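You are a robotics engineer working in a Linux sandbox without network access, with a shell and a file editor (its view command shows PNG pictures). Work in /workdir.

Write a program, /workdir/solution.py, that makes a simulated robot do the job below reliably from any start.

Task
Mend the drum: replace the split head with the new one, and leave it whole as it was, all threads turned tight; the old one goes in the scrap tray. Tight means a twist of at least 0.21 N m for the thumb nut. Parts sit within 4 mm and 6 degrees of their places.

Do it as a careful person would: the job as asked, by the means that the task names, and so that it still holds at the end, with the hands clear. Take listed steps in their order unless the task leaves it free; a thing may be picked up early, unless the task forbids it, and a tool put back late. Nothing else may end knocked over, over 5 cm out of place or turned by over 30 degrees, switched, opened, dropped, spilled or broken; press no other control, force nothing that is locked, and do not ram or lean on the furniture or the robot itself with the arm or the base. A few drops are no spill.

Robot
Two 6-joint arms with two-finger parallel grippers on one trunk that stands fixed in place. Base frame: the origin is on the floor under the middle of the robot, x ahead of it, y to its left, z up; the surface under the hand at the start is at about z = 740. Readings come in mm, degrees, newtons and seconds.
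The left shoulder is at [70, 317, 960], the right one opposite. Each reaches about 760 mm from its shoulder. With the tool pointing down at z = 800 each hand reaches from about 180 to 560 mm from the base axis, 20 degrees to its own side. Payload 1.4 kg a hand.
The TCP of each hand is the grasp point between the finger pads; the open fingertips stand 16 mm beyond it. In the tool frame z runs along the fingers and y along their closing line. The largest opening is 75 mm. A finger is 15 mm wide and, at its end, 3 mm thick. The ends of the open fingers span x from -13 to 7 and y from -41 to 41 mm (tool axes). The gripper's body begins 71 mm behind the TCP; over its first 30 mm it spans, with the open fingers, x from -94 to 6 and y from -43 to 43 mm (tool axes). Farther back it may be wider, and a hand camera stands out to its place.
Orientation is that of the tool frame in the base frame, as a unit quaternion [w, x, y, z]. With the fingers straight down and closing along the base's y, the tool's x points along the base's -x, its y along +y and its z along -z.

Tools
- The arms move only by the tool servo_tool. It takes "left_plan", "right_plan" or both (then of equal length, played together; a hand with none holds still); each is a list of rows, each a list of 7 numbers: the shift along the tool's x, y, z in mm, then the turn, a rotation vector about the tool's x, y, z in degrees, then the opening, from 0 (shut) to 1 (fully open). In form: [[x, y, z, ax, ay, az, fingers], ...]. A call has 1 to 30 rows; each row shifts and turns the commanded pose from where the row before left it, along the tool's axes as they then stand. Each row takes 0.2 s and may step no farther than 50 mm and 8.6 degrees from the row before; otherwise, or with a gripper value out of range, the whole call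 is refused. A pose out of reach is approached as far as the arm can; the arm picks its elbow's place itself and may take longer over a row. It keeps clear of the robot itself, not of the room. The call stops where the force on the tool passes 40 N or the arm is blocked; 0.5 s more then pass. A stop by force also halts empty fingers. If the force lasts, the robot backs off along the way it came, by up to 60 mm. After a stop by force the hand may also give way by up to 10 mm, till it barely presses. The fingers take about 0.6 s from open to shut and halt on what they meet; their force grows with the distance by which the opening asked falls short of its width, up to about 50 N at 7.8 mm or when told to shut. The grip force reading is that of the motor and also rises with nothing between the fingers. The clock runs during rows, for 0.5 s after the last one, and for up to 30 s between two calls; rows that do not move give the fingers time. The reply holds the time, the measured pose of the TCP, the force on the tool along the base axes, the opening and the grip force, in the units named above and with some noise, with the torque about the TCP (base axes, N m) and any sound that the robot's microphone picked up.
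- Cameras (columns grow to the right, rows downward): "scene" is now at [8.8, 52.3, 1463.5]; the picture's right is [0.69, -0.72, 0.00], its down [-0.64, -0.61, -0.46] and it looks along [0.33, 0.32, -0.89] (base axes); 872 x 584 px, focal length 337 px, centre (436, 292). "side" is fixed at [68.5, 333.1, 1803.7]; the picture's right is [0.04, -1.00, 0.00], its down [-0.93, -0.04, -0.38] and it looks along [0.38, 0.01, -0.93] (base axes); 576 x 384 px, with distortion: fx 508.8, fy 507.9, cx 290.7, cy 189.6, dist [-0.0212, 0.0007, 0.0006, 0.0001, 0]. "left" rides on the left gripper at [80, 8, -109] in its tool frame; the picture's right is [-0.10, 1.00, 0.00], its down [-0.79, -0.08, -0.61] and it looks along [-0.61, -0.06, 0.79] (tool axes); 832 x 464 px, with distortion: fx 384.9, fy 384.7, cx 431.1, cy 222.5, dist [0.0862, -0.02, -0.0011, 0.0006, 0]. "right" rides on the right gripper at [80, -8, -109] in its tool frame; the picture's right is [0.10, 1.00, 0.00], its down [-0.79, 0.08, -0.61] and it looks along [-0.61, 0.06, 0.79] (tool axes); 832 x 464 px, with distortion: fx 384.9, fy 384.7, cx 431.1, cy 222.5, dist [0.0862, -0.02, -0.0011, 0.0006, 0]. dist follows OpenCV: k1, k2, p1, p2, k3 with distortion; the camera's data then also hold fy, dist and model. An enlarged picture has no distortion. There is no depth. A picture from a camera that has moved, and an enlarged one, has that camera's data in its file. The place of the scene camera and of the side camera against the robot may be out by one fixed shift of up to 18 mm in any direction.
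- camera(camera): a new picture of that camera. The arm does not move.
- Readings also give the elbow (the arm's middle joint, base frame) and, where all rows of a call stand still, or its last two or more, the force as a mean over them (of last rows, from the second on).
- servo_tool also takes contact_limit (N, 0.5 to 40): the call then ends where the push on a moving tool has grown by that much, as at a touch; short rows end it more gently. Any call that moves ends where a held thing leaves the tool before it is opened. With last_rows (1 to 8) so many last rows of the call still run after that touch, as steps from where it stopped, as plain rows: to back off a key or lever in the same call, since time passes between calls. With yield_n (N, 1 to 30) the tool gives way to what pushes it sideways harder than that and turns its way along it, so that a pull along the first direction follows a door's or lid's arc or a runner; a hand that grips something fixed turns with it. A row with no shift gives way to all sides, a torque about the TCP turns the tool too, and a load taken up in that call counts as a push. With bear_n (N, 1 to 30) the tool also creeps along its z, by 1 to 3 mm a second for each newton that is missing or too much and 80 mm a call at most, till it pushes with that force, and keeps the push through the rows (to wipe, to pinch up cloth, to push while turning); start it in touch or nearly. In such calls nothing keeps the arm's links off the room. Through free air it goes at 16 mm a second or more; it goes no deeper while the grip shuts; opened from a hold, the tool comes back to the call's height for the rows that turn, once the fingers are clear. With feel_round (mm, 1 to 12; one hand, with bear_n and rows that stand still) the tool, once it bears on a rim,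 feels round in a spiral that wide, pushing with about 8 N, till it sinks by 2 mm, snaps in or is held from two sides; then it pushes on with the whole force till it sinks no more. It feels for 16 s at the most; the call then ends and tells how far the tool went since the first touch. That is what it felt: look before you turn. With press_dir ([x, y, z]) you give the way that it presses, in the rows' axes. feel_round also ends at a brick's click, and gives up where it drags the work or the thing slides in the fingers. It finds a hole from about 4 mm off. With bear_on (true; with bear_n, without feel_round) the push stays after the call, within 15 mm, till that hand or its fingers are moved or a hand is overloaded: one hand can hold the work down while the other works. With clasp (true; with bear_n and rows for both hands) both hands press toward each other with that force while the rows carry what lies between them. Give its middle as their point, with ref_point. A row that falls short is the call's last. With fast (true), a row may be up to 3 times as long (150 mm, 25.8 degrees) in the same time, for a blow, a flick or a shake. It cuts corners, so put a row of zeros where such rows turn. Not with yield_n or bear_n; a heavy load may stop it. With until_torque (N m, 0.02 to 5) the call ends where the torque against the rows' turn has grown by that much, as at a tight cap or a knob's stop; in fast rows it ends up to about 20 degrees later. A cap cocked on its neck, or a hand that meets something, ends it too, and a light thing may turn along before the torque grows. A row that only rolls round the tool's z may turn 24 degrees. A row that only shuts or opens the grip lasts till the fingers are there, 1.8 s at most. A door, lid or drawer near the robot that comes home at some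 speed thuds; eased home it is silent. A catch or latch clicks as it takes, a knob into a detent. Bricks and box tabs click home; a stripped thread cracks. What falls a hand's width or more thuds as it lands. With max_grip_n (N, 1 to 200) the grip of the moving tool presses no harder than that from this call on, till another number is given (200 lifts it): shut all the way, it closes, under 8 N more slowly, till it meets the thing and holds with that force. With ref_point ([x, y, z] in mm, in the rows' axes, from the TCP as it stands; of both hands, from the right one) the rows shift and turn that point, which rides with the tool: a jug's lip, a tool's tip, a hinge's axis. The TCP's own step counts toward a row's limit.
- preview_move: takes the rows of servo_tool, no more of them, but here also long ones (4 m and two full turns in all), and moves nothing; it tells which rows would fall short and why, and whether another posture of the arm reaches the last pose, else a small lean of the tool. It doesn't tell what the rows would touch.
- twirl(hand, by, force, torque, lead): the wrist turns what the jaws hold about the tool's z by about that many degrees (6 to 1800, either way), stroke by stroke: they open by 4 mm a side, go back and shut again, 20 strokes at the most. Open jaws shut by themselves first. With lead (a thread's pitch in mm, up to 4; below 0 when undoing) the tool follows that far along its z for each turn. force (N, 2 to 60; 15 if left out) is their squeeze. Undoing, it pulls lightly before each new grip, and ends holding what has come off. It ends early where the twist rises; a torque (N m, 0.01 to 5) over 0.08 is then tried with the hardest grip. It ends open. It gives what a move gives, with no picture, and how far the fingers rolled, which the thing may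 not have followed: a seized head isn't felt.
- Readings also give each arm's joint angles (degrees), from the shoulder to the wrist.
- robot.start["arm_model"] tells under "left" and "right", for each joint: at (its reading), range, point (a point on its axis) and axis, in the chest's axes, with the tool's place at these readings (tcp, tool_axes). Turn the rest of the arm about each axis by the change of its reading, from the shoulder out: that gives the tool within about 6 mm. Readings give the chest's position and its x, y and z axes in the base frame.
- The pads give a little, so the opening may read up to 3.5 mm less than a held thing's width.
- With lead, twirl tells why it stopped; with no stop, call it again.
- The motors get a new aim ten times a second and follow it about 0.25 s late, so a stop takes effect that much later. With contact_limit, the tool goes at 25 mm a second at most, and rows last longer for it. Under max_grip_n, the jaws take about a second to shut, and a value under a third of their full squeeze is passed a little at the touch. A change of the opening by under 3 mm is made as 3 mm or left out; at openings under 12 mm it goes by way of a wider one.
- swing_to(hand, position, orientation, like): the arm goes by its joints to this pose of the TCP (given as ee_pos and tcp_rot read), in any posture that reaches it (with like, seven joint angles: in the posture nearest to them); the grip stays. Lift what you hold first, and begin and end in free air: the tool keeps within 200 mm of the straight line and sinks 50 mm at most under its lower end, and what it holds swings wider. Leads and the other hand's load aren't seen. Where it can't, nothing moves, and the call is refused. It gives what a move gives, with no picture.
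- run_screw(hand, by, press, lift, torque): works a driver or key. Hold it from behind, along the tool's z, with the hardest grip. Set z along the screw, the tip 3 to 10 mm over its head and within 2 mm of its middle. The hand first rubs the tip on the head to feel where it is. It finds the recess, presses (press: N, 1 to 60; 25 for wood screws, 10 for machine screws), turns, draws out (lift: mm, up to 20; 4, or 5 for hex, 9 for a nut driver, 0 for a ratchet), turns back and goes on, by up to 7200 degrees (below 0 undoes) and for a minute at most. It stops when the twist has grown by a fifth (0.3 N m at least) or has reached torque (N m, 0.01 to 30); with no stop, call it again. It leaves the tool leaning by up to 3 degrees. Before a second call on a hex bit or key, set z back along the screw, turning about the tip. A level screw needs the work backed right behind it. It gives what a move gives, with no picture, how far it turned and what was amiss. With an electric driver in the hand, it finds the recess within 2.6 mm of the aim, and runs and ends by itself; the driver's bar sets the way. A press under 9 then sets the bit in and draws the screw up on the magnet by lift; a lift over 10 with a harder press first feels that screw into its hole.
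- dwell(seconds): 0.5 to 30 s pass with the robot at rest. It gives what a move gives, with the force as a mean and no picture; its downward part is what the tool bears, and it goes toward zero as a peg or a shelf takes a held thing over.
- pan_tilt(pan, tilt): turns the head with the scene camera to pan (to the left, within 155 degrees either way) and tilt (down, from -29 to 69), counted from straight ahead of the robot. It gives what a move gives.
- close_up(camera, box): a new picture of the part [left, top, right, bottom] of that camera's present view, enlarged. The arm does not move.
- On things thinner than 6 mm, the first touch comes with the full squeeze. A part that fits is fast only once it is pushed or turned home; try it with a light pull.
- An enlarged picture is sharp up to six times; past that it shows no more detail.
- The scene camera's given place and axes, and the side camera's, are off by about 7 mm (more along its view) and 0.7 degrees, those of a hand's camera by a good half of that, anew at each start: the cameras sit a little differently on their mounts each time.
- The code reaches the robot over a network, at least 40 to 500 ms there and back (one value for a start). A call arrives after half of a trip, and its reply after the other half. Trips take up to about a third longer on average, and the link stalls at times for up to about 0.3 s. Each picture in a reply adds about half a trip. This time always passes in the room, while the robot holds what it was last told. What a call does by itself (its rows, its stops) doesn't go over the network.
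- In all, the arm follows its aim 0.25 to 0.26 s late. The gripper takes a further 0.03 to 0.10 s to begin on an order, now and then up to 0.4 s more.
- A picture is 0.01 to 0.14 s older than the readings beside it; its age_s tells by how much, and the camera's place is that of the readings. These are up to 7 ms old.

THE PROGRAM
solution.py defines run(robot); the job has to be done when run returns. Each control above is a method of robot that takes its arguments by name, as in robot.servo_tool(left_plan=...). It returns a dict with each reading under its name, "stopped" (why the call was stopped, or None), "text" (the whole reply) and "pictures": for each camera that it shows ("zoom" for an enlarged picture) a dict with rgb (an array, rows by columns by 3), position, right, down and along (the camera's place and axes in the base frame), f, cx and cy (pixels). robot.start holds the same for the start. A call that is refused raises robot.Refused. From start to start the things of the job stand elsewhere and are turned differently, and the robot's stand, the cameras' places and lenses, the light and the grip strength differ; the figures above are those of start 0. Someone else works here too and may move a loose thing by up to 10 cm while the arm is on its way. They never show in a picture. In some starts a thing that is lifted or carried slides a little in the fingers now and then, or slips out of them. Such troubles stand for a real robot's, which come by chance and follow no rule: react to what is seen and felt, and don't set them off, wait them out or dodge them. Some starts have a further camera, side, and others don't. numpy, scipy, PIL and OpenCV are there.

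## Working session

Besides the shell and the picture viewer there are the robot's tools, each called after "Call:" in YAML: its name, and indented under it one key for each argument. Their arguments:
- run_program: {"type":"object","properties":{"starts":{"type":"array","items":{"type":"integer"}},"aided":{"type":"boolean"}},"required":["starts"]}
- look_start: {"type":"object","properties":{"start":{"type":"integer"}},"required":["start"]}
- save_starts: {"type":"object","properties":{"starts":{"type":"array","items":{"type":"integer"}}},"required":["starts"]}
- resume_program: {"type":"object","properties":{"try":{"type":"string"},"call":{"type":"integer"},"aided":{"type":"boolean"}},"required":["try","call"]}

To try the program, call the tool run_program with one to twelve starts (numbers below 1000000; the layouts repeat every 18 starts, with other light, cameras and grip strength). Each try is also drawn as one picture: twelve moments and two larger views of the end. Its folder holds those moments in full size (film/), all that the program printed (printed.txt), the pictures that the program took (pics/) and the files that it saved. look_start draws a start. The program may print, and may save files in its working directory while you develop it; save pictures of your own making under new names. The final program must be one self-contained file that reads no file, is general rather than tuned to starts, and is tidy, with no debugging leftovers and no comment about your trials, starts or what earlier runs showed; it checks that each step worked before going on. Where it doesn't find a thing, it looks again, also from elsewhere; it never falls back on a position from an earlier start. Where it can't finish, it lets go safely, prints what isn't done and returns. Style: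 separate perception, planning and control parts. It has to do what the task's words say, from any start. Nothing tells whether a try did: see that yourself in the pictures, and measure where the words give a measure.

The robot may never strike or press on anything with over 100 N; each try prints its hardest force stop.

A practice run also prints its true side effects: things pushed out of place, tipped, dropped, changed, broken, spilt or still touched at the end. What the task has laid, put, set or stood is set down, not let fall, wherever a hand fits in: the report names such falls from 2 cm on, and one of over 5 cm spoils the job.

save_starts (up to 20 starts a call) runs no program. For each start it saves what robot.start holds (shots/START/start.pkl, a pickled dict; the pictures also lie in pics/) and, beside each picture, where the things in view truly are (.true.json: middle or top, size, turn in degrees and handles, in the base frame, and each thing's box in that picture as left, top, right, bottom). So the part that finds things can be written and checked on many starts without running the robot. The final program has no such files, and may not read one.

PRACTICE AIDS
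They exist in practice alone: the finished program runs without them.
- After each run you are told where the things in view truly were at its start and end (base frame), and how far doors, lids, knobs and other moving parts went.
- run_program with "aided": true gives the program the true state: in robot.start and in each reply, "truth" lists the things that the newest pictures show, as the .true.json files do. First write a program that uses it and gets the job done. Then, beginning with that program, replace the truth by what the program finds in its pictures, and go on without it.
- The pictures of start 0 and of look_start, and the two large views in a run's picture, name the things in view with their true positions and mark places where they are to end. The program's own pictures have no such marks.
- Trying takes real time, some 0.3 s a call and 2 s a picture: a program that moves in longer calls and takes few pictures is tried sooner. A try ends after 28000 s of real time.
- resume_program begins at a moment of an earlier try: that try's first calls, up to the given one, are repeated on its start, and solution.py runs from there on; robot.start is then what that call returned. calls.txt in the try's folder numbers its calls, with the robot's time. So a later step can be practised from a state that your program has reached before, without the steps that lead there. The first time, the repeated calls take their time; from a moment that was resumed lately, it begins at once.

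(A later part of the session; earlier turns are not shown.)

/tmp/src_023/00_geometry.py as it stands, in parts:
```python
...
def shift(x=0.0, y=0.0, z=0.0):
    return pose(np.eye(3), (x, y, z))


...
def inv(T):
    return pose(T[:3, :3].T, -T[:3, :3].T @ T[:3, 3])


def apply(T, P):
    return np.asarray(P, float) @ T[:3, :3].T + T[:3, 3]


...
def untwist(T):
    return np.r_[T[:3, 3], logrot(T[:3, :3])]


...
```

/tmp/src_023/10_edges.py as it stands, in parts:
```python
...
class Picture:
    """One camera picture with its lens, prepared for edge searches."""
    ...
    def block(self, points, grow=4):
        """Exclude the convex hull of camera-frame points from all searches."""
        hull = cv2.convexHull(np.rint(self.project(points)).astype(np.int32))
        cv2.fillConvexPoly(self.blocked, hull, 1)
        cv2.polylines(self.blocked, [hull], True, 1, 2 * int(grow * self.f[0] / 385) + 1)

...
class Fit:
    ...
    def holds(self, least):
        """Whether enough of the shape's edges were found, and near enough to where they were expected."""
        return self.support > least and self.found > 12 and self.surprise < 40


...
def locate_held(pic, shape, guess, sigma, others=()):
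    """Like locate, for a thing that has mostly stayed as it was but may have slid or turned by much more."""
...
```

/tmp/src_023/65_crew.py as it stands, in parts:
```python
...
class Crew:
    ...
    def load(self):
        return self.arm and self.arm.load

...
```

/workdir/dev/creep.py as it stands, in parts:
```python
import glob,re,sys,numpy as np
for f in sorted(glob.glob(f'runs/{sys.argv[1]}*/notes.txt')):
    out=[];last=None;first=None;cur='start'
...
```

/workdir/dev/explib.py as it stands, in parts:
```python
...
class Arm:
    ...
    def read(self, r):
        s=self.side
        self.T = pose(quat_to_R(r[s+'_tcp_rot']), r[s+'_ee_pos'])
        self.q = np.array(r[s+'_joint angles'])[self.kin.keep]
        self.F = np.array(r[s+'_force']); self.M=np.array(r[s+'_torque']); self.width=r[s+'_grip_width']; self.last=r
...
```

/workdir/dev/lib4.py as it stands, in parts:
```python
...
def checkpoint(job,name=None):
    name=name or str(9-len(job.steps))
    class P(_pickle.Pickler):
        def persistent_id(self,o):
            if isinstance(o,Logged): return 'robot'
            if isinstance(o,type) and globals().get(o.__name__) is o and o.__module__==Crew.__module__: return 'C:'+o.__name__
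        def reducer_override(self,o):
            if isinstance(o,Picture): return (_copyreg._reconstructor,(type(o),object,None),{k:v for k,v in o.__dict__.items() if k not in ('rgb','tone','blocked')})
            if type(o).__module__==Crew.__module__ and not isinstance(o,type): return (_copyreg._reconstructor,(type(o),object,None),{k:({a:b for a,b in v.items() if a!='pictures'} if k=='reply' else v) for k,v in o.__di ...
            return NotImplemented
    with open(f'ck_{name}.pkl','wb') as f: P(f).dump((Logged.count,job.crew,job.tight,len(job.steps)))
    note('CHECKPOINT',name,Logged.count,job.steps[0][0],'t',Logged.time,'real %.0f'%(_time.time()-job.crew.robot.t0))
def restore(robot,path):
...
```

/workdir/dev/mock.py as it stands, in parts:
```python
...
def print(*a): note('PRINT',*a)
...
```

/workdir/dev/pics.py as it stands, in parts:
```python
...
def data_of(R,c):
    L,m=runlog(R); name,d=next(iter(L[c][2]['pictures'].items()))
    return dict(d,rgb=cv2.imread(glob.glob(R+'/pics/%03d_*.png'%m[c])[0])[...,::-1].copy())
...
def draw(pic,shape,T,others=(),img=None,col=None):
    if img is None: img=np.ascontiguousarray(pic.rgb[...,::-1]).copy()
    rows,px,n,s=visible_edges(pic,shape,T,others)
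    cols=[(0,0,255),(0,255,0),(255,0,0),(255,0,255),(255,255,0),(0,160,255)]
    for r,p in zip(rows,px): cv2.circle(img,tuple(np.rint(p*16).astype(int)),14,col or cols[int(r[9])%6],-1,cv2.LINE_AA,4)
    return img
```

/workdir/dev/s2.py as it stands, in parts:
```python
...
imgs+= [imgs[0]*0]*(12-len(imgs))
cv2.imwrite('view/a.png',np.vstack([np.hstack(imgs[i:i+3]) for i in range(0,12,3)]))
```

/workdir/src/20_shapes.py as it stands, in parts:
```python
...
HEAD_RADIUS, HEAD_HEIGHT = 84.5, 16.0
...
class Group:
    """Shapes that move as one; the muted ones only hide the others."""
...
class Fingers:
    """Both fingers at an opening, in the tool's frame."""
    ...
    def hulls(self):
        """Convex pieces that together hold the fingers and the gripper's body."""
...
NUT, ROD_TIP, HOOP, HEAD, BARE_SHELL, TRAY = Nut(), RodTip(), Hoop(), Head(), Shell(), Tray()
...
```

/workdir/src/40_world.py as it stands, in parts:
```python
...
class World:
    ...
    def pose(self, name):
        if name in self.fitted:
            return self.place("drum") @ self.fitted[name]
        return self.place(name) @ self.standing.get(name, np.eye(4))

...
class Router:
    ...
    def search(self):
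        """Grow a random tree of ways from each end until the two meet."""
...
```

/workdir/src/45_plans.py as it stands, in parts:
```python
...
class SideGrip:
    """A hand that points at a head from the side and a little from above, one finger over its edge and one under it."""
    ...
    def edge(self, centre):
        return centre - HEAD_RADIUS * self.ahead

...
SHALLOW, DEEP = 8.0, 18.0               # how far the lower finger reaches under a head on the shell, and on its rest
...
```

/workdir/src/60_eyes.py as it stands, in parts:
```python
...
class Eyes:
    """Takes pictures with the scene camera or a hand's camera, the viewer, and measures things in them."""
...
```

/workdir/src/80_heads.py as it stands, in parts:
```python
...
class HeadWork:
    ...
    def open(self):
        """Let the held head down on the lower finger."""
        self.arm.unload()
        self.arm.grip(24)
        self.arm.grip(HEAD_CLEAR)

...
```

```bash
cd /workdir && cat > dev/h1.py <<'E'
exec(open('/workdir/dev/pics.py').read())
import re,copyreg
def ck(path):
    class U(pickle.Unpickler):
        def persistent_load(self,i): return None if i=='robot' else globals()[i[2:]]
    return U(open(path,'rb')).load()
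imgs=[]
for R in sorted(glob.glob('runs/023_*')):
    t=open(R+'/notes.txt').read()
    if 'CHECKPOINT 4' not in t: continue
    blk=t.split('CHECKPOINT 4')[1].split('CHECKPOINT')[0]
    m=re.search(r'HEAD rest (\w+) (\S+) (\S+) (\S+)',blk)
    if not m: continue
    side,roll=m[1],int(m[2]); crew=ck(R+('/ck_5.pkl' if os.path.exists(R+'/ck_5.pkl') else '/ck_4.pkl'))[1]; mount=crew.arms[side].mount
    flat=SideGrip(side,roll,0,0); lp=inv(flat.pose(flat.edge(np.zeros(3)),DEEP,HEAD_HEIGHT)); out=[]
    for c,w in re.findall(r'held new head # (\d+).* w (\S+)',blk)[:4]:
        pic=Picture(data_of(R,int(c)))
        for hull in Fingers(float(w)).hulls(): pic.block(apply(inv(mount),hull))
        sigma,pivot=Eyes.SLIP[HEAD]; cen=Group([(HEAD,shift(*-pivot)@lp)])
        fit=locate_held(pic,cen,inv(mount)@shift(*pivot),sigma); T=mount@fit.T@shift(*-pivot)@lp
        out.append('#%s s%.2f n%d %s'%(c,fit.support,fit.count,untwist(shift(*-pivot)@T@inv(lp)@shift(*pivot))[[0,1,2,3,5]]))
        if R[-2:] in ('36','44','39') and len(out)<3: imgs.append(draw(pic,cen,fit.T))
        if fit.holds(.33): lp=T
    print(R[-2:],side[0],roll,m[4],' '.join(out))
cv2.imwrite('view/a.png',np.vstack([np.hstack(imgs[i:i+2]) for i in range(0,6,2)]))
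E
python3 dev/h1.py 2>&1 | cut -c1-230
```

```text
36 l 90 22 #455 s0.49 n68 [ 0.5  0.4  5.  -2.4 -0.4] #460 s0.44 n67 [-0.2 -0.1 -0.  -0.1  0.2] #464 s0.47 n67 [-0.1 -0.   0.2 -0.   0.1] #490 s0.37 n102 [  8.3  -3.2 -23.5 -20.6  -1.9]
39 l -90 10 #499 s0.44 n68 [-0.3 -0.1  0.1  0.3  0.1] #504 s0.51 n72 [-0.5  0.1  3.2 -0.3 -0.2] #508 s0.51 n72 [-0.1  0.   0.3 -0.2  0. ]
41 l -90 10 #459 s0.51 n64 [-0.4  0.  -0.  -0.4  0.6] #464 s0.57 n64 [-0.4  0.1  0.  -0.1  0.2] #468 s0.54 n63 [-0.4  0.  -0.1 -0.3 -0. ]
42 l -90 10 #492 s0.49 n64 [-0.4 -0.  -0.1 -0.3  0.7] #497 s0.50 n65 [-0.4 -0.  -0.1 -0.1  0.1] #501 s0.50 n64 [-0.5  0.  -0.2 -0.1  0. ]
43 r 90 22 #504 s0.47 n75 [ 2.5  0.   3.9 -1.2  0.2] #509 s0.45 n77 [-0.7 -0.3  2.1  2.7  0.3] #513 s0.46 n79 [-0.1 -0.   0.2  0.2  0.1]
44 l -90 22 #497 s0.60 n73 [0.5 7.9 8.7 1.3 0.4] #502 s0.61 n73 [-0.1 -0.   0.  -0.3 -0.2] #506 s0.55 n73 [-0.   0.  -0.  -0.1  0. ]
46 l -90 10 #532 s0.52 n64 [-0.1  0.1  0.4  0.5  0.1] #537 s0.55 n65 [-0.1  0.   0.3 -0.2 -0. ] #541 s0.50 n64 [-0.3 -0.  -0.   0.1  0.1]
47 l -90 14 #528 s0.41 n71 [-0.1  0.3  0.5  1.1  0.3] #533 s0.52 n73 [ 2.7  0.   4.7 -1.2  0. ] #537 s0.53 n73 [ 0.  -0.   0.3 -0.  -0. ]
49 l -90 10 #508 s0.50 n67 [0.2 0.2 0.5 0.2 0.2] #513 s0.53 n70 [ 0.1  0.1  0.5 -0.3 -0. ] #517 s0.53 n66 [ 0.1  0.   0.3 -0.1  0. ]
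53 l -90 10 #459 s0.51 n68 [-3.2 -0.4 -3.2 -0.2  0.5] #464 s0.49 n67 [ 0.1  0.1  0.7 -0.4 -0.1] #468 s0.50 n67 [ 0.   0.   0.4 -0.3 -0. ]
```

View /workdir/view/a.png

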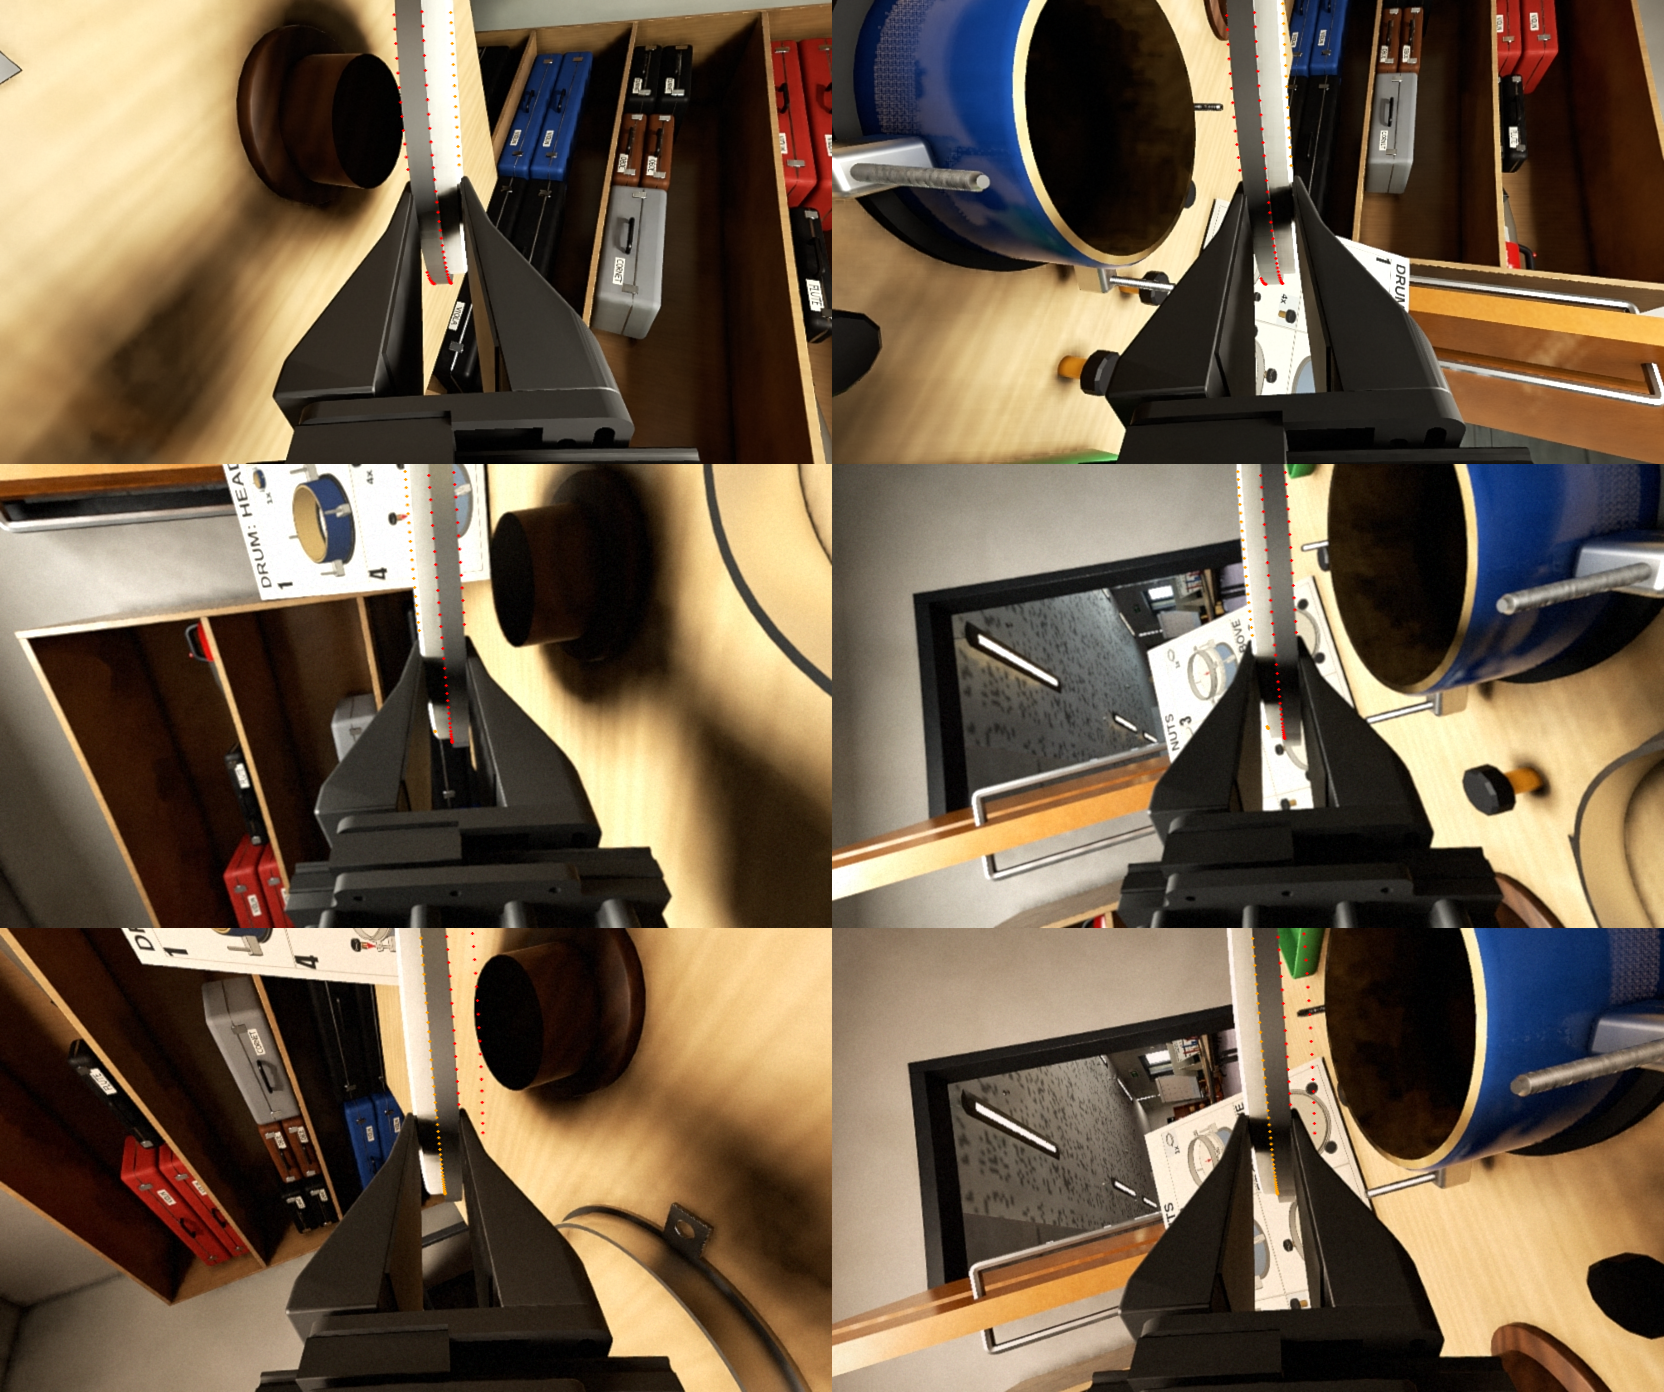

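```bash
cd /workdir && wc -l src/*.py && cat build.sh && cat src/00_geometry.py src/10_edges.py
```

```text
   189 src/00_geometry.py
   296 src/10_edges.py
   226 src/20_shapes.py
   182 src/25_scene.py
    59 src/27_fallen.py
   120 src/30_estimate.py
   302 src/40_world.py
   346 src/45_plans.py
   275 src/50_arm.py
   182 src/60_eyes.py
   193 src/65_crew.py
   285 src/70_nuts.py
    86 src/75_hoop.py
   126 src/80_heads.py
   175 src/90_job.py
  3042 total
#!/bin/bash
# usage: build.sh [dev files...]
cd /workdir; cat src/*.py "$@" > solution.py; python3 -c "import ast;ast.parse(open('solution.py').read())"
"""Replaces the split head of a small drum.

The scene camera finds the parts; the hands' cameras measure them again before every grip and, in doing so,
calibrate the arms. The thumb nuts and the hoop come off and are set down on the table, the split head goes in
the scrap tray, and the drum is put together with the new head and tightened crosswise.
"""

import collections
import copy
import itertools

import cv2
import numpy as np
from scipy.spatial.transform import Rotation

# ======================================================================================
# Geometry (mm and degrees; poses are 4 x 4 matrices)
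# ======================================================================================

UP = np.array([0.0, 0.0, 1.0])


def unit(v):
    v = np.asarray(v, float)
    return v / np.linalg.norm(v)


def rotvec(v):
    return cv2.Rodrigues(np.radians(np.asarray(v, float)))[0]


def logrot(R):
    return Rotation.from_matrix(R).as_rotvec(degrees=True)


def ortho(R):
    u, _, vt = np.linalg.svd(R)
    return u @ vt


def pose(R, p):
    T = np.eye(4)
    T[:3, :3], T[:3, 3] = R, p
    return T


def shift(x=0.0, y=0.0, z=0.0):
    return pose(np.eye(3), (x, y, z))


def turn(x=0.0, y=0.0, z=0.0):
    return pose(rotvec((x, y, z)), 0)


def upright(x, y, z, yaw=0.0):
    return pose(rotvec((0, 0, yaw)), (x, y, z))


def inv(T):
    return pose(T[:3, :3].T, -T[:3, :3].T @ T[:3, 3])


def apply(T, P):
    return np.asarray(P, float) @ T[:3, :3].T + T[:3, 3]


def twist(x):
    return pose(rotvec(x[3:6]), x[:3])


def untwist(T):
    return np.r_[T[:3, 3], logrot(T[:3, :3])]


def between(A, B, share):
    return A @ twist(share * untwist(inv(A) @ B))


def gentle_shares(count):
    """Shares of a way for so many rows, of which the first and the last are half as long."""
    speed = np.minimum(np.minimum(np.arange(count), np.arange(count)[::-1]) + 1, 2.0)
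    return np.cumsum(speed) / speed.sum()


def heading(v):
    return np.degrees(np.arctan2(v[1], v[0]))


def direction(yaw):
    return np.array([np.cos(np.radians(yaw)), np.sin(np.radians(yaw)), 0.0])


def wrap(angle, period=360.0):
    return (angle + period / 2) % period - period / 2


def tilt_of(T):
    return np.degrees(np.arccos(np.clip(T[2, 2], -1, 1)))


def levelled(T, z):
    return upright(T[0, 3], T[1, 3], z, heading(T[:, 0]))


def flat_distance(a, b):
    return float(np.hypot(a[0] - b[0], a[1] - b[1]))


def tool_turn(azimuth, lean=0.0, roll=0.0):
    """Fingers down with the camera on the side away from azimuth; lean tips the fingers toward azimuth."""
    return turn(z=azimuth) @ turn(y=-lean) @ turn(y=180) @ turn(z=roll)


def axis_rot(axis, angle):
    """Rotation matrices about a coordinate axis for an array of angles in radians."""
    angle = np.asarray(angle, float)
    R = np.zeros(angle.shape + (3, 3))
    i, j = (axis + 1) % 3, (axis + 2) % 3
    R[..., axis, axis] = 1
    R[..., i, i] = R[..., j, j] = np.cos(angle)
    R[..., j, i] = np.sin(angle)
    R[..., i, j] = -np.sin(angle)
    return R


class Kinematics:
    """Closed-form kinematics of one arm: a turntable, three parallel joints and a two-joint wrist.
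    Joint values count from the posture with the upper arm upright and the hand pointing straight ahead."""

    ZERO = np.array([0, 0, 90, 0, 90, 0.0])

    def __init__(self, start, side):
        model = start["arm_model"][side]
        moving = [i for i, (lo, hi) in enumerate(model["range"]) if hi > lo]
        chest = np.array(start["chest position"])
        T, points, axes = np.eye(4), [], []
        for i, zero in zip(moving, self.ZERO):
            point, axis = np.array(model["point"][i]) + chest, unit(model["axis"][i])
            points.append(apply(T, point))
            axes.append(T[:3, :3] @ axis)
            R = rotvec(axis * (zero - model["at"][i]))
            T = T @ pose(R, point - R @ point)
        tcp = apply(T, np.array(model["tcp"]) + chest)
        sign = np.sign([axes[i][k] for i, k in enumerate((2, 1, 1, 1, 2, 0))])
        ends = (np.array(model["range"])[moving] - self.ZERO[:, None]) * sign[:, None]
        self.lo, self.hi = ends.min(1), ends.max(1)
        plane = np.array([1.0, 0, 1])
        wrist = np.array([points[4][0], points[0][1], points[3][2]])
        self.base = np.array([points[0][0], points[0][1], points[1][2]])
        self.links = [(b - a) * plane for a, b in zip([self.base, *points[1:4]], [*points[1:4], wrist])]
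        self.tool = pose(rotvec((0, 90, 0)), (tcp - wrist) * plane)

    def frames(self, q):
        """Shoulder, elbow, first wrist joint and wrist centre, and the tool's pose, for rows of joint values."""
        a = np.radians(q)
        table = axis_rot(2, a[..., 0])
        points, p = [], self.base
        for i, link in enumerate(self.links):
            R = table @ axis_rot(1, a[..., 1:i + 1].sum(-1))
            p = p + R @ link
            points.append(p)
        T = np.zeros(a.shape[:-1] + (4, 4))
        T[..., :3, :3], T[..., :3, 3], T[..., 3, 3] = R @ axis_rot(2, a[..., 4]) @ axis_rot(0, a[..., 5]), p, 1
        return points, T @ self.tool

    def forward(self, q):
        return self.frames(q)[1]

    def inverse(self, T):
        """Elbow-up joint values for tool poses; not a number where the wrist is out of reach."""
        W = T @ inv(self.tool)
        p = W[..., :3, 3] - self.base
        q0 = np.arctan2(p[..., 1], p[..., 0])
        R = axis_rot(2, -q0) @ W[..., :3, :3]
        pitch = np.arctan2(-R[..., 2, 0], R[..., 0, 0])
        q4 = np.arcsin(np.clip(R[..., 1, 0], -1, 1))
        q5 = np.arctan2(-R[..., 1, 2], R[..., 1, 1])
        shoulder, upper, fore, hand = (complex(link[0], -link[2]) for link in self.links)
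        goal = np.hypot(p[..., 0], p[..., 1]) - 1j * p[..., 2] - shoulder - hand * np.exp(1j * pitch)
        cos = (np.abs(goal) ** 2 - abs(upper) ** 2 - abs(fore) ** 2) / (2 * abs(upper) * abs(fore))
        bend = np.arccos(np.where(np.abs(cos) <= 1, cos, np.nan))
        q2 = bend - np.angle(fore / upper)
        q1 = np.angle(goal / upper) - np.angle(abs(upper) + abs(fore) * np.exp(1j * bend))
        return wrap(np.degrees(np.stack([q0, q1, q2, pitch - q1 - q2, q4, q5], -1)))

    def margin(self, q):
        """Degrees to the nearest joint limit or to the stretched elbow; negative if out of reach."""
        room = np.minimum(np.minimum(q - self.lo, self.hi - q).min(-1), q[..., 2] + 62)
        return np.where(np.isnan(room), -90.0, room)


# ======================================================================================
# Perception: fitting the edges of known shapes to a picture
# ======================================================================================

class Picture:
    """One camera picture with its lens, prepared for edge searches."""

    def __init__(self, data):
        self.rgb = np.asarray(data["rgb"])
        self.h, self.w = self.rgb.shape[:2]
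        self.f = np.array([data["f"], data.get("fy", data["f"])], float)
        self.c = np.array([data["cx"], data["cy"]], float) - 0.5
        self.dist = np.array(data.get("dist", np.zeros(5)), float)
        self.pose = pose(ortho(np.column_stack([data["right"], data["down"], data["along"]])), data["position"])
        self.tone = cv2.GaussianBlur(np.log(self.rgb.astype(np.float32) + 40), (0, 0), 0.8)
        self.blocked = np.zeros((self.h, self.w), np.uint8)
        self._maps = {}

    def project(self, P):
        z = np.maximum(P[..., 2], 1.0)
        x, y = np.clip(P[..., 0] / z, -9, 9), np.clip(P[..., 1] / z, -9, 9)
        k1, k2, p1, p2 = self.dist[:4]
        r2 = np.minimum(x * x + y * y, 2.0)
        k = 1 + k1 * r2 + k2 * r2 * r2
        u = x * k + 2 * p1 * x * y + p2 * (r2 + 2 * x * x)
        v = y * k + 2 * p2 * x * y + p1 * (r2 + 2 * y * y)
        return np.stack([u, v], -1) * self.f + self.c

    def rays(self, px):
        K = np.array([[self.f[0], 0, self.c[0]], [0, self.f[1], self.c[1]], [0, 0, 1]])
        xy = cv2.undistortPoints(np.asarray(px, float).reshape(-1, 1, 2), K, self.dist)[:, 0]
        return np.column_stack([xy, np.ones(len(xy))])

    def block(self, points, grow=4):
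        """Exclude the convex hull of camera-frame points from all searches."""
        hull = cv2.convexHull(np.rint(self.project(points)).astype(np.int32))
        cv2.fillConvexPoly(self.blocked, hull, 1)
        cv2.polylines(self.blocked, [hull], True, 1, 2 * int(grow * self.f[0] / 385) + 1)

    def block_balls(self, centres, radii):
        for centre, radius in zip(centres, radii):
            if centre[2] > 2 * radius:
                u, v = np.rint(self.project(centre))
                cv2.circle(self.blocked, (int(u), int(v)), int(self.f[0] * radius / centre[2]), 1, -1)

    def box_round(self, centre, radius):
        """The part of the picture to enlarge for a ball in the camera's frame."""
        half = np.clip(self.f[0] * radius / max(centre[2], 1), self.h / 11, self.h / 2 - 1)
        u, v = np.clip(self.project(centre), half, [self.w - half, self.h - half])
        return [int(u - half), int(v - half), int(u + half), int(v + half)]

    def free(self, px, margin=3):
        ok = (px > margin).all(1) & (px[:, 0] < self.w - 1 - margin) & (px[:, 1] < self.h - 1 - margin)
        i = np.rint(px[ok]).astype(int)
        ok[ok] = self.blocked[i[:, 1], i[:, 0]] == 0
        return ok

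    @staticmethod
    def sample(image, px):
        px = px.astype(np.float32)
        return cv2.remap(image, px[..., 0], px[..., 1], cv2.INTER_LINEAR, borderMode=cv2.BORDER_REPLICATE)

    def edge_profile(self, px, normal, signed, reach):
        """Edge strength at whole-pixel steps along each normal; signed edges must brighten along it."""
        steps = np.arange(-reach - 1, reach + 2)
        line = px[:, None] + steps[None, :, None] * normal[:, None]
        side = 1.5 * normal[:, None, ::-1] * [1, -1]
        tone = sum(self.sample(self.tone, line + k * side) for k in (-1, 0, 1)) / 3
        g = (tone[:, 2:] - tone[:, :-2]) / 2
        return np.where(signed[:, None], np.maximum(g.mean(-1), 0), np.sqrt((g * g).mean(-1)))

    def edge_maps(self, cell):
        """Coarse maps of edge strength, one for each of 16 directions, tolerant to shifts of one cell."""
        if cell not in self._maps:
            grey = cv2.GaussianBlur(self.tone.mean(-1), (0, 0), 0.7)
            gx, gy = cv2.Sobel(grey, cv2.CV_32F, 1, 0) / 8, cv2.Sobel(grey, cv2.CV_32F, 0, 1) / 8
            size = np.hypot(gx, gy) + 1e-6
            strength = size / (size + 0.04) * (self.blocked == 0) * (size > 0.012)
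            angle = np.arctan2(gy, gx) * np.float32(8 / np.pi)
            maps = []
            for k in range(16):
                m = strength * np.maximum(1.3 - np.abs(wrap(angle - k, 16)), 0).clip(0, 1)
                m = cv2.dilate(m.astype(np.float32), np.ones((cell | 1, cell | 1), np.uint8))
                maps.append(cv2.GaussianBlur(m, (0, 0), cell / 2)[::cell, ::cell])
            self._maps[cell] = np.array(maps)
        return self._maps[cell]


def edge_rows(P, tangent, dark=None, tag=0):
    """Edge samples as rows: point, tangent, direction of the darker side (zero if unknown), tag."""
    out = np.zeros((len(P), 10))
    out[:, :3], out[:, 3:6], out[:, 9] = P, tangent, tag
    if dark is not None:
        out[:, 6:9] = dark
    return out


def moved_rows(T, rows):
    R = T[:3, :3].T
    return np.hstack([apply(T, rows[:, :3]), rows[:, 3:6] @ R, rows[:, 6:9] @ R, rows[:, 9:]])


def circle(r, z, step=3.0, dark=None, tag=0):
    """Samples of a level circle; dark is the (radial, vertical) direction of its darker side."""
    a = np.linspace(0, 2 * np.pi, max(8, int(2 * np.pi * r / step)), endpoint=False)
    out = np.column_stack([np.cos(a), np.sin(a), 0 * a])
    side = None if dark is None else dark[0] * out + dark[1] * UP
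    return edge_rows(r * out + z * UP, np.column_stack([-out[:, 1], out[:, 0], 0 * a]), side, tag)


def polyline(points, step=2.0, dark=None, tag=0):
    points, rows = np.array(points, float), []
    for a, b in zip(points[:-1], points[1:]):
        n = max(1, int(np.linalg.norm(b - a) / step))
        rows.append(edge_rows(a + ((np.arange(n) + 0.5) / n)[:, None] * (b - a), unit(b - a), dark, tag))
    return np.vstack(rows)


def outline(profile, eye, step=2.0, dark=0, tag=0, ends=(True, True)):
    """Silhouette of a convex turned body, given as (radius, height) from the bottom up; dark=1: darker inside."""
    profile = np.array(profile, float)
    d = np.diff(profile, axis=0)
    normals = np.vstack([[0, -1], np.column_stack([d[:, 1], -d[:, 0]]), [0, 1]])
    rows = [np.zeros((0, 10))]
    for i, (r, z) in enumerate(profile):
        if (i > 0 or ends[0]) and (i < len(profile) - 1 or ends[1]):
            c = circle(r, z, step, tag=tag)
            away = c[:, :2] @ eye[:2] / r - r
            facing = [n[0] * away + n[1] * (eye[2] - z) > 0 for n in normals[i:i + 2]]
            rows.append(c[facing[0] != facing[1]])
    for (r0, z0), (r1, z1), n in zip(profile[:-1], profile[1:], normals[1:-1]):
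        cos = (r0 - n[1] * (eye[2] - z0) / n[0]) / max(np.hypot(*eye[:2]), 1e-6)
        if abs(cos) < 1:
            for way in (-1, 1):
                u = direction(heading(eye) + way * np.degrees(np.arccos(cos)))
                rows.append(polyline([r0 * u + z0 * UP, r1 * u + z1 * UP], step, tag=tag))
    rows = np.vstack(rows)
    rows[:, 6:9] = dark * (profile[:, 1].mean() * UP - rows[:, :3]) / 10
    return rows


def behind_cylinder(P, eye, r, z0, z1, hollow=False):
    d = eye - P
    a = np.maximum((d[:, :2] ** 2).sum(1), 1e-9)
    b = (P[:, :2] * d[:, :2]).sum(1) / a
    disc = b * b - ((P[:, :2] ** 2).sum(1) - r * r) / a
    root = np.sqrt(np.maximum(disc, 0))
    t0, t1 = -b - root, -b + root
    dz = np.where(np.abs(d[:, 2]) < 1e-6, 1e-6, d[:, 2])
    s0, s1 = (z0 - P[:, 2]) / dz, (z1 - P[:, 2]) / dz
    s0, s1 = np.maximum(np.minimum(s0, s1), 0), np.minimum(np.maximum(s0, s1), 1)
    if hollow:
        return (disc > 0) & (((t0 > s0) & (t0 < s1)) | ((t1 > s0) & (t1 < s1)))
    return (disc > 0) & (np.maximum(t0, s0) < np.minimum(t1, s1))


def behind_box(P, eye, lo, hi):
    d = np.where(np.abs(eye - P) < 1e-6, 1e-6, eye - P)
    s0, s1 = (lo - P) / d, (hi - P) / d
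    return np.maximum(np.minimum(s0, s1).max(1), 0) < np.minimum(np.maximum(s0, s1).min(1), 1)


def visible_edges(pic, shape, T, others=()):
    """Unhidden edge samples of a shape at T; others are (shape, pose) in the way, all in the camera's frame."""
    eye = inv(T)[:3, 3]
    rows = shape.edges(eye)
    P = apply(T, rows[:, :3])
    rows = rows[pic.free(pic.project(P)) & (P[:, 2] > 25)]
    rows = rows[~shape.hides(rows[:, :3], eye)]
    for other, at in others:
        rows = rows[~other.hides(apply(inv(at) @ T, rows[:, :3]), inv(at)[:3, 3])]
    P = apply(T, rows[:, :3])
    px = pic.project(P)
    tangent = pic.project(P + 0.1 * rows[:, 3:6] @ T[:3, :3].T) - px
    normal = tangent[:, ::-1] * [1, -1] / np.maximum(np.linalg.norm(tangent, axis=1, keepdims=True), 1e-9)
    toward_dark = ((pic.project(P + 0.1 * rows[:, 6:9] @ T[:3, :3].T) - px) * normal).sum(1)
    normal[toward_dark > 0] *= -1
    return rows, px, normal, rows[:, 6:9].any(1)


def match_edges(pic, px, normal, signed, reach):
    """For each sample the offset of the likeliest edge along its normal, and a weight from 0 to 1."""
    g = pic.edge_profile(px, normal, signed, reach + 1)
    left, mid, right = g[:, :-2], g[:, 1:-1], g[:, 2:]
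    steps = np.arange(-reach, reach + 1)
    strength = np.where((mid >= left) & (mid > right) & (mid > 0.012), mid / (mid + 0.04), 0)
    best = np.argmax(strength * np.exp(-(steps / (0.9 * reach)) ** 2), axis=1)
    i = np.arange(len(px))
    a, b, c = left[i, best], mid[i, best], right[i, best]
    return steps[best] + np.clip(0.5 * (a - c) / np.minimum(a - 2 * b + c, -1e-9), -0.5, 0.5), strength[i, best]


def edge_jacobian(pic, T, points, px, normal):
    P = apply(T, points)
    grad = np.column_stack([((pic.project(P + 0.05 * axis) - px) * normal).sum(1) / 0.05 for axis in T[:3, :3].T])
    return np.hstack([grad, np.cross(points, grad) * np.pi / 180])


class Fit:
    """A fitted pose with its information matrix and how well each edge sample was matched."""

    def __init__(self, T, info=None, tags=(), hits=(), surprise=0.0):
        self.T, self.surprise = T, surprise
        self.info = np.zeros((6, 6)) if info is None else info
        self.tags, self.hits = np.asarray(tags), np.asarray(hits)
        self.count, self.found = len(self.hits), float(self.hits.sum())
        self.support = self.found / max(self.count, 1)
        self.merit = self.found / (self.count + 15) * np.exp(-surprise / 400)
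        self.evidence = (self.found - 0.2 * self.count) * np.exp(-surprise / 400)

    def holds(self, least):
        """Whether enough of the shape's edges were found, and near enough to where they were expected."""
        return self.support > least and self.found > 12 and self.surprise < 40


def refine(pic, shape, T, prior, prior_info, reaches, others=()):
    """Robust Gauss-Newton fit of a pose to the picture's edges, held by a prior."""
    for reach in reaches:
        rows, px, normal, signed = visible_edges(pic, shape, T, others)
        if len(rows) < 8:
            return Fit(T)
        offset, strength = match_edges(pic, px, normal, signed, reach)
        J = edge_jacobian(pic, T, rows[:, :3], px, normal)
        x, off = np.zeros(6), untwist(inv(prior) @ T)
        scale = max(0.8, reach / 4)
        for widen in (2.0, 1.4, 1.0, 1.0):
            w = strength / (1 + ((offset - J @ x) / (scale * widen)) ** 2) ** 2 / (1.5 * scale) ** 2
            info = J.T @ (J * w[:, None])
            x = np.linalg.solve(info + prior_info, J.T @ (w * offset) - prior_info @ off)
        T = T @ twist(x)
    hits = strength * np.exp(-((offset - J @ x) / 1.5) ** 2)
    return Fit(T, info, rows[:, 9], hits, (off + x) @ prior_info @ (off + x))


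def best_shifts(pic, shape, T, radius, cell, others):
    """(score, samples, pose) for the two shifts of the shape's picture, within radius pixels, that match best."""
    rows, px, normal, signed = visible_edges(pic, shape, T, others)
    if len(rows) < 8:
        return []
    n = int(radius / cell) + 1
    maps = np.pad(pic.edge_maps(cell), ((0, 0), (n + 1, n + 1), (n + 1, n + 1)))
    way = np.rint(np.arctan2(normal[:, 1], normal[:, 0]) * 8 / np.pi).astype(int) % 16
    score = np.zeros((2 * n + 1, 2 * n + 1), np.float32)
    for (u, v), k, one_way in zip(np.rint(px / cell).astype(int) + 1, way, signed):
        window = np.s_[v:v + 2 * n + 1, u:u + 2 * n + 1]
        score += maps[k][window] if one_way else 0.6 * np.maximum(maps[k][window], maps[k - 8][window])
    peaks = np.argwhere(score >= cv2.dilate(score, np.ones((5, 5), np.uint8)))
    peaks = peaks[np.argsort(-score[peaks[:, 0], peaks[:, 1]])[:2]]
    middle, distance = px.mean(0), np.linalg.norm(apply(T, rows[:, :3].mean(0)))
    out = []
    for v, u in peaks:
        a, b = (unit(r) for r in pic.rays([middle, middle + cell * np.array([u - n, v - n])]))
        out.append((score[v, u], len(rows), shift(*(distance * (b - a))) @ T))
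    return out


def locate(pic, shape, guess, cov, others=()):
    """The pose of a shape in the camera's frame, searched as widely as the guess's covariance asks for."""
    prior_info = np.linalg.inv(cov)
    rows, px, normal, _ = visible_edges(pic, shape, guess, others)
    if len(rows) < 8:
        return Fit(guess)
    J = edge_jacobian(pic, guess, rows[:, :3], px, normal)
    spread = np.sqrt(np.percentile(((J @ cov) * J).sum(1), 90))
    fits = [refine(pic, shape, guess, guess, prior_info, reaches, others) for reaches in ((10, 7, 5, 3, 3), (4, 3, 3))]
    if spread > 3:
        rng = np.random.default_rng(0)
        draws = rng.multivariate_normal(np.zeros(6), cov, int(np.clip(spread, 6, 30)))
        cell = int(np.clip(spread / 3, 2, 5))
        starts = []
        for x in [np.zeros(6), *draws]:
            starts += best_shifts(pic, shape, guess @ twist(x), min(3 * spread, 150), cell, others)
        starts.sort(key=lambda start: -start[0] / (start[1] + 15))
        reaches = (12, 9, 6, 4, 3, 3) if cell > 3 else (6, 4, 3, 3)
        fits += [refine(pic, shape, T, guess, prior_info, reaches, others) for _, _, T in starts[:6]]
    best = max(fits, key=lambda fit: fit.evidence)
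    if cov[5, 5] > 20:
        moved, most = guess @ shift(*(inv(guess) @ best.T)[:2, 3]), min(np.sqrt(cov[5, 5]) // 2, 8)
        fits += [refine(pic, shape, moved @ turn(z=5 * k), guess, prior_info, (10, 7, 5, 3), others)
                 for k in np.arange(-most, most + 1)]
        best = max(fits, key=lambda fit: fit.evidence)
    return refine(pic, shape, best.T, guess, prior_info, (4, 3, 3), others)


def locate_held(pic, shape, guess, sigma, others=()):
    """Like locate, for a thing that has mostly stayed as it was but may have slid or turned by much more."""
    best = None
    for scale in (0.35, 1.0, 3.0):
        fit = locate(pic, shape, guess, np.diag(np.square(scale * np.array(sigma))), others)
        if best is None or fit.evidence > best.evidence + 0.25 * abs(best.evidence):
            best = fit
        if scale >= 1 and best.support > 0.4:
            break
    return best
```

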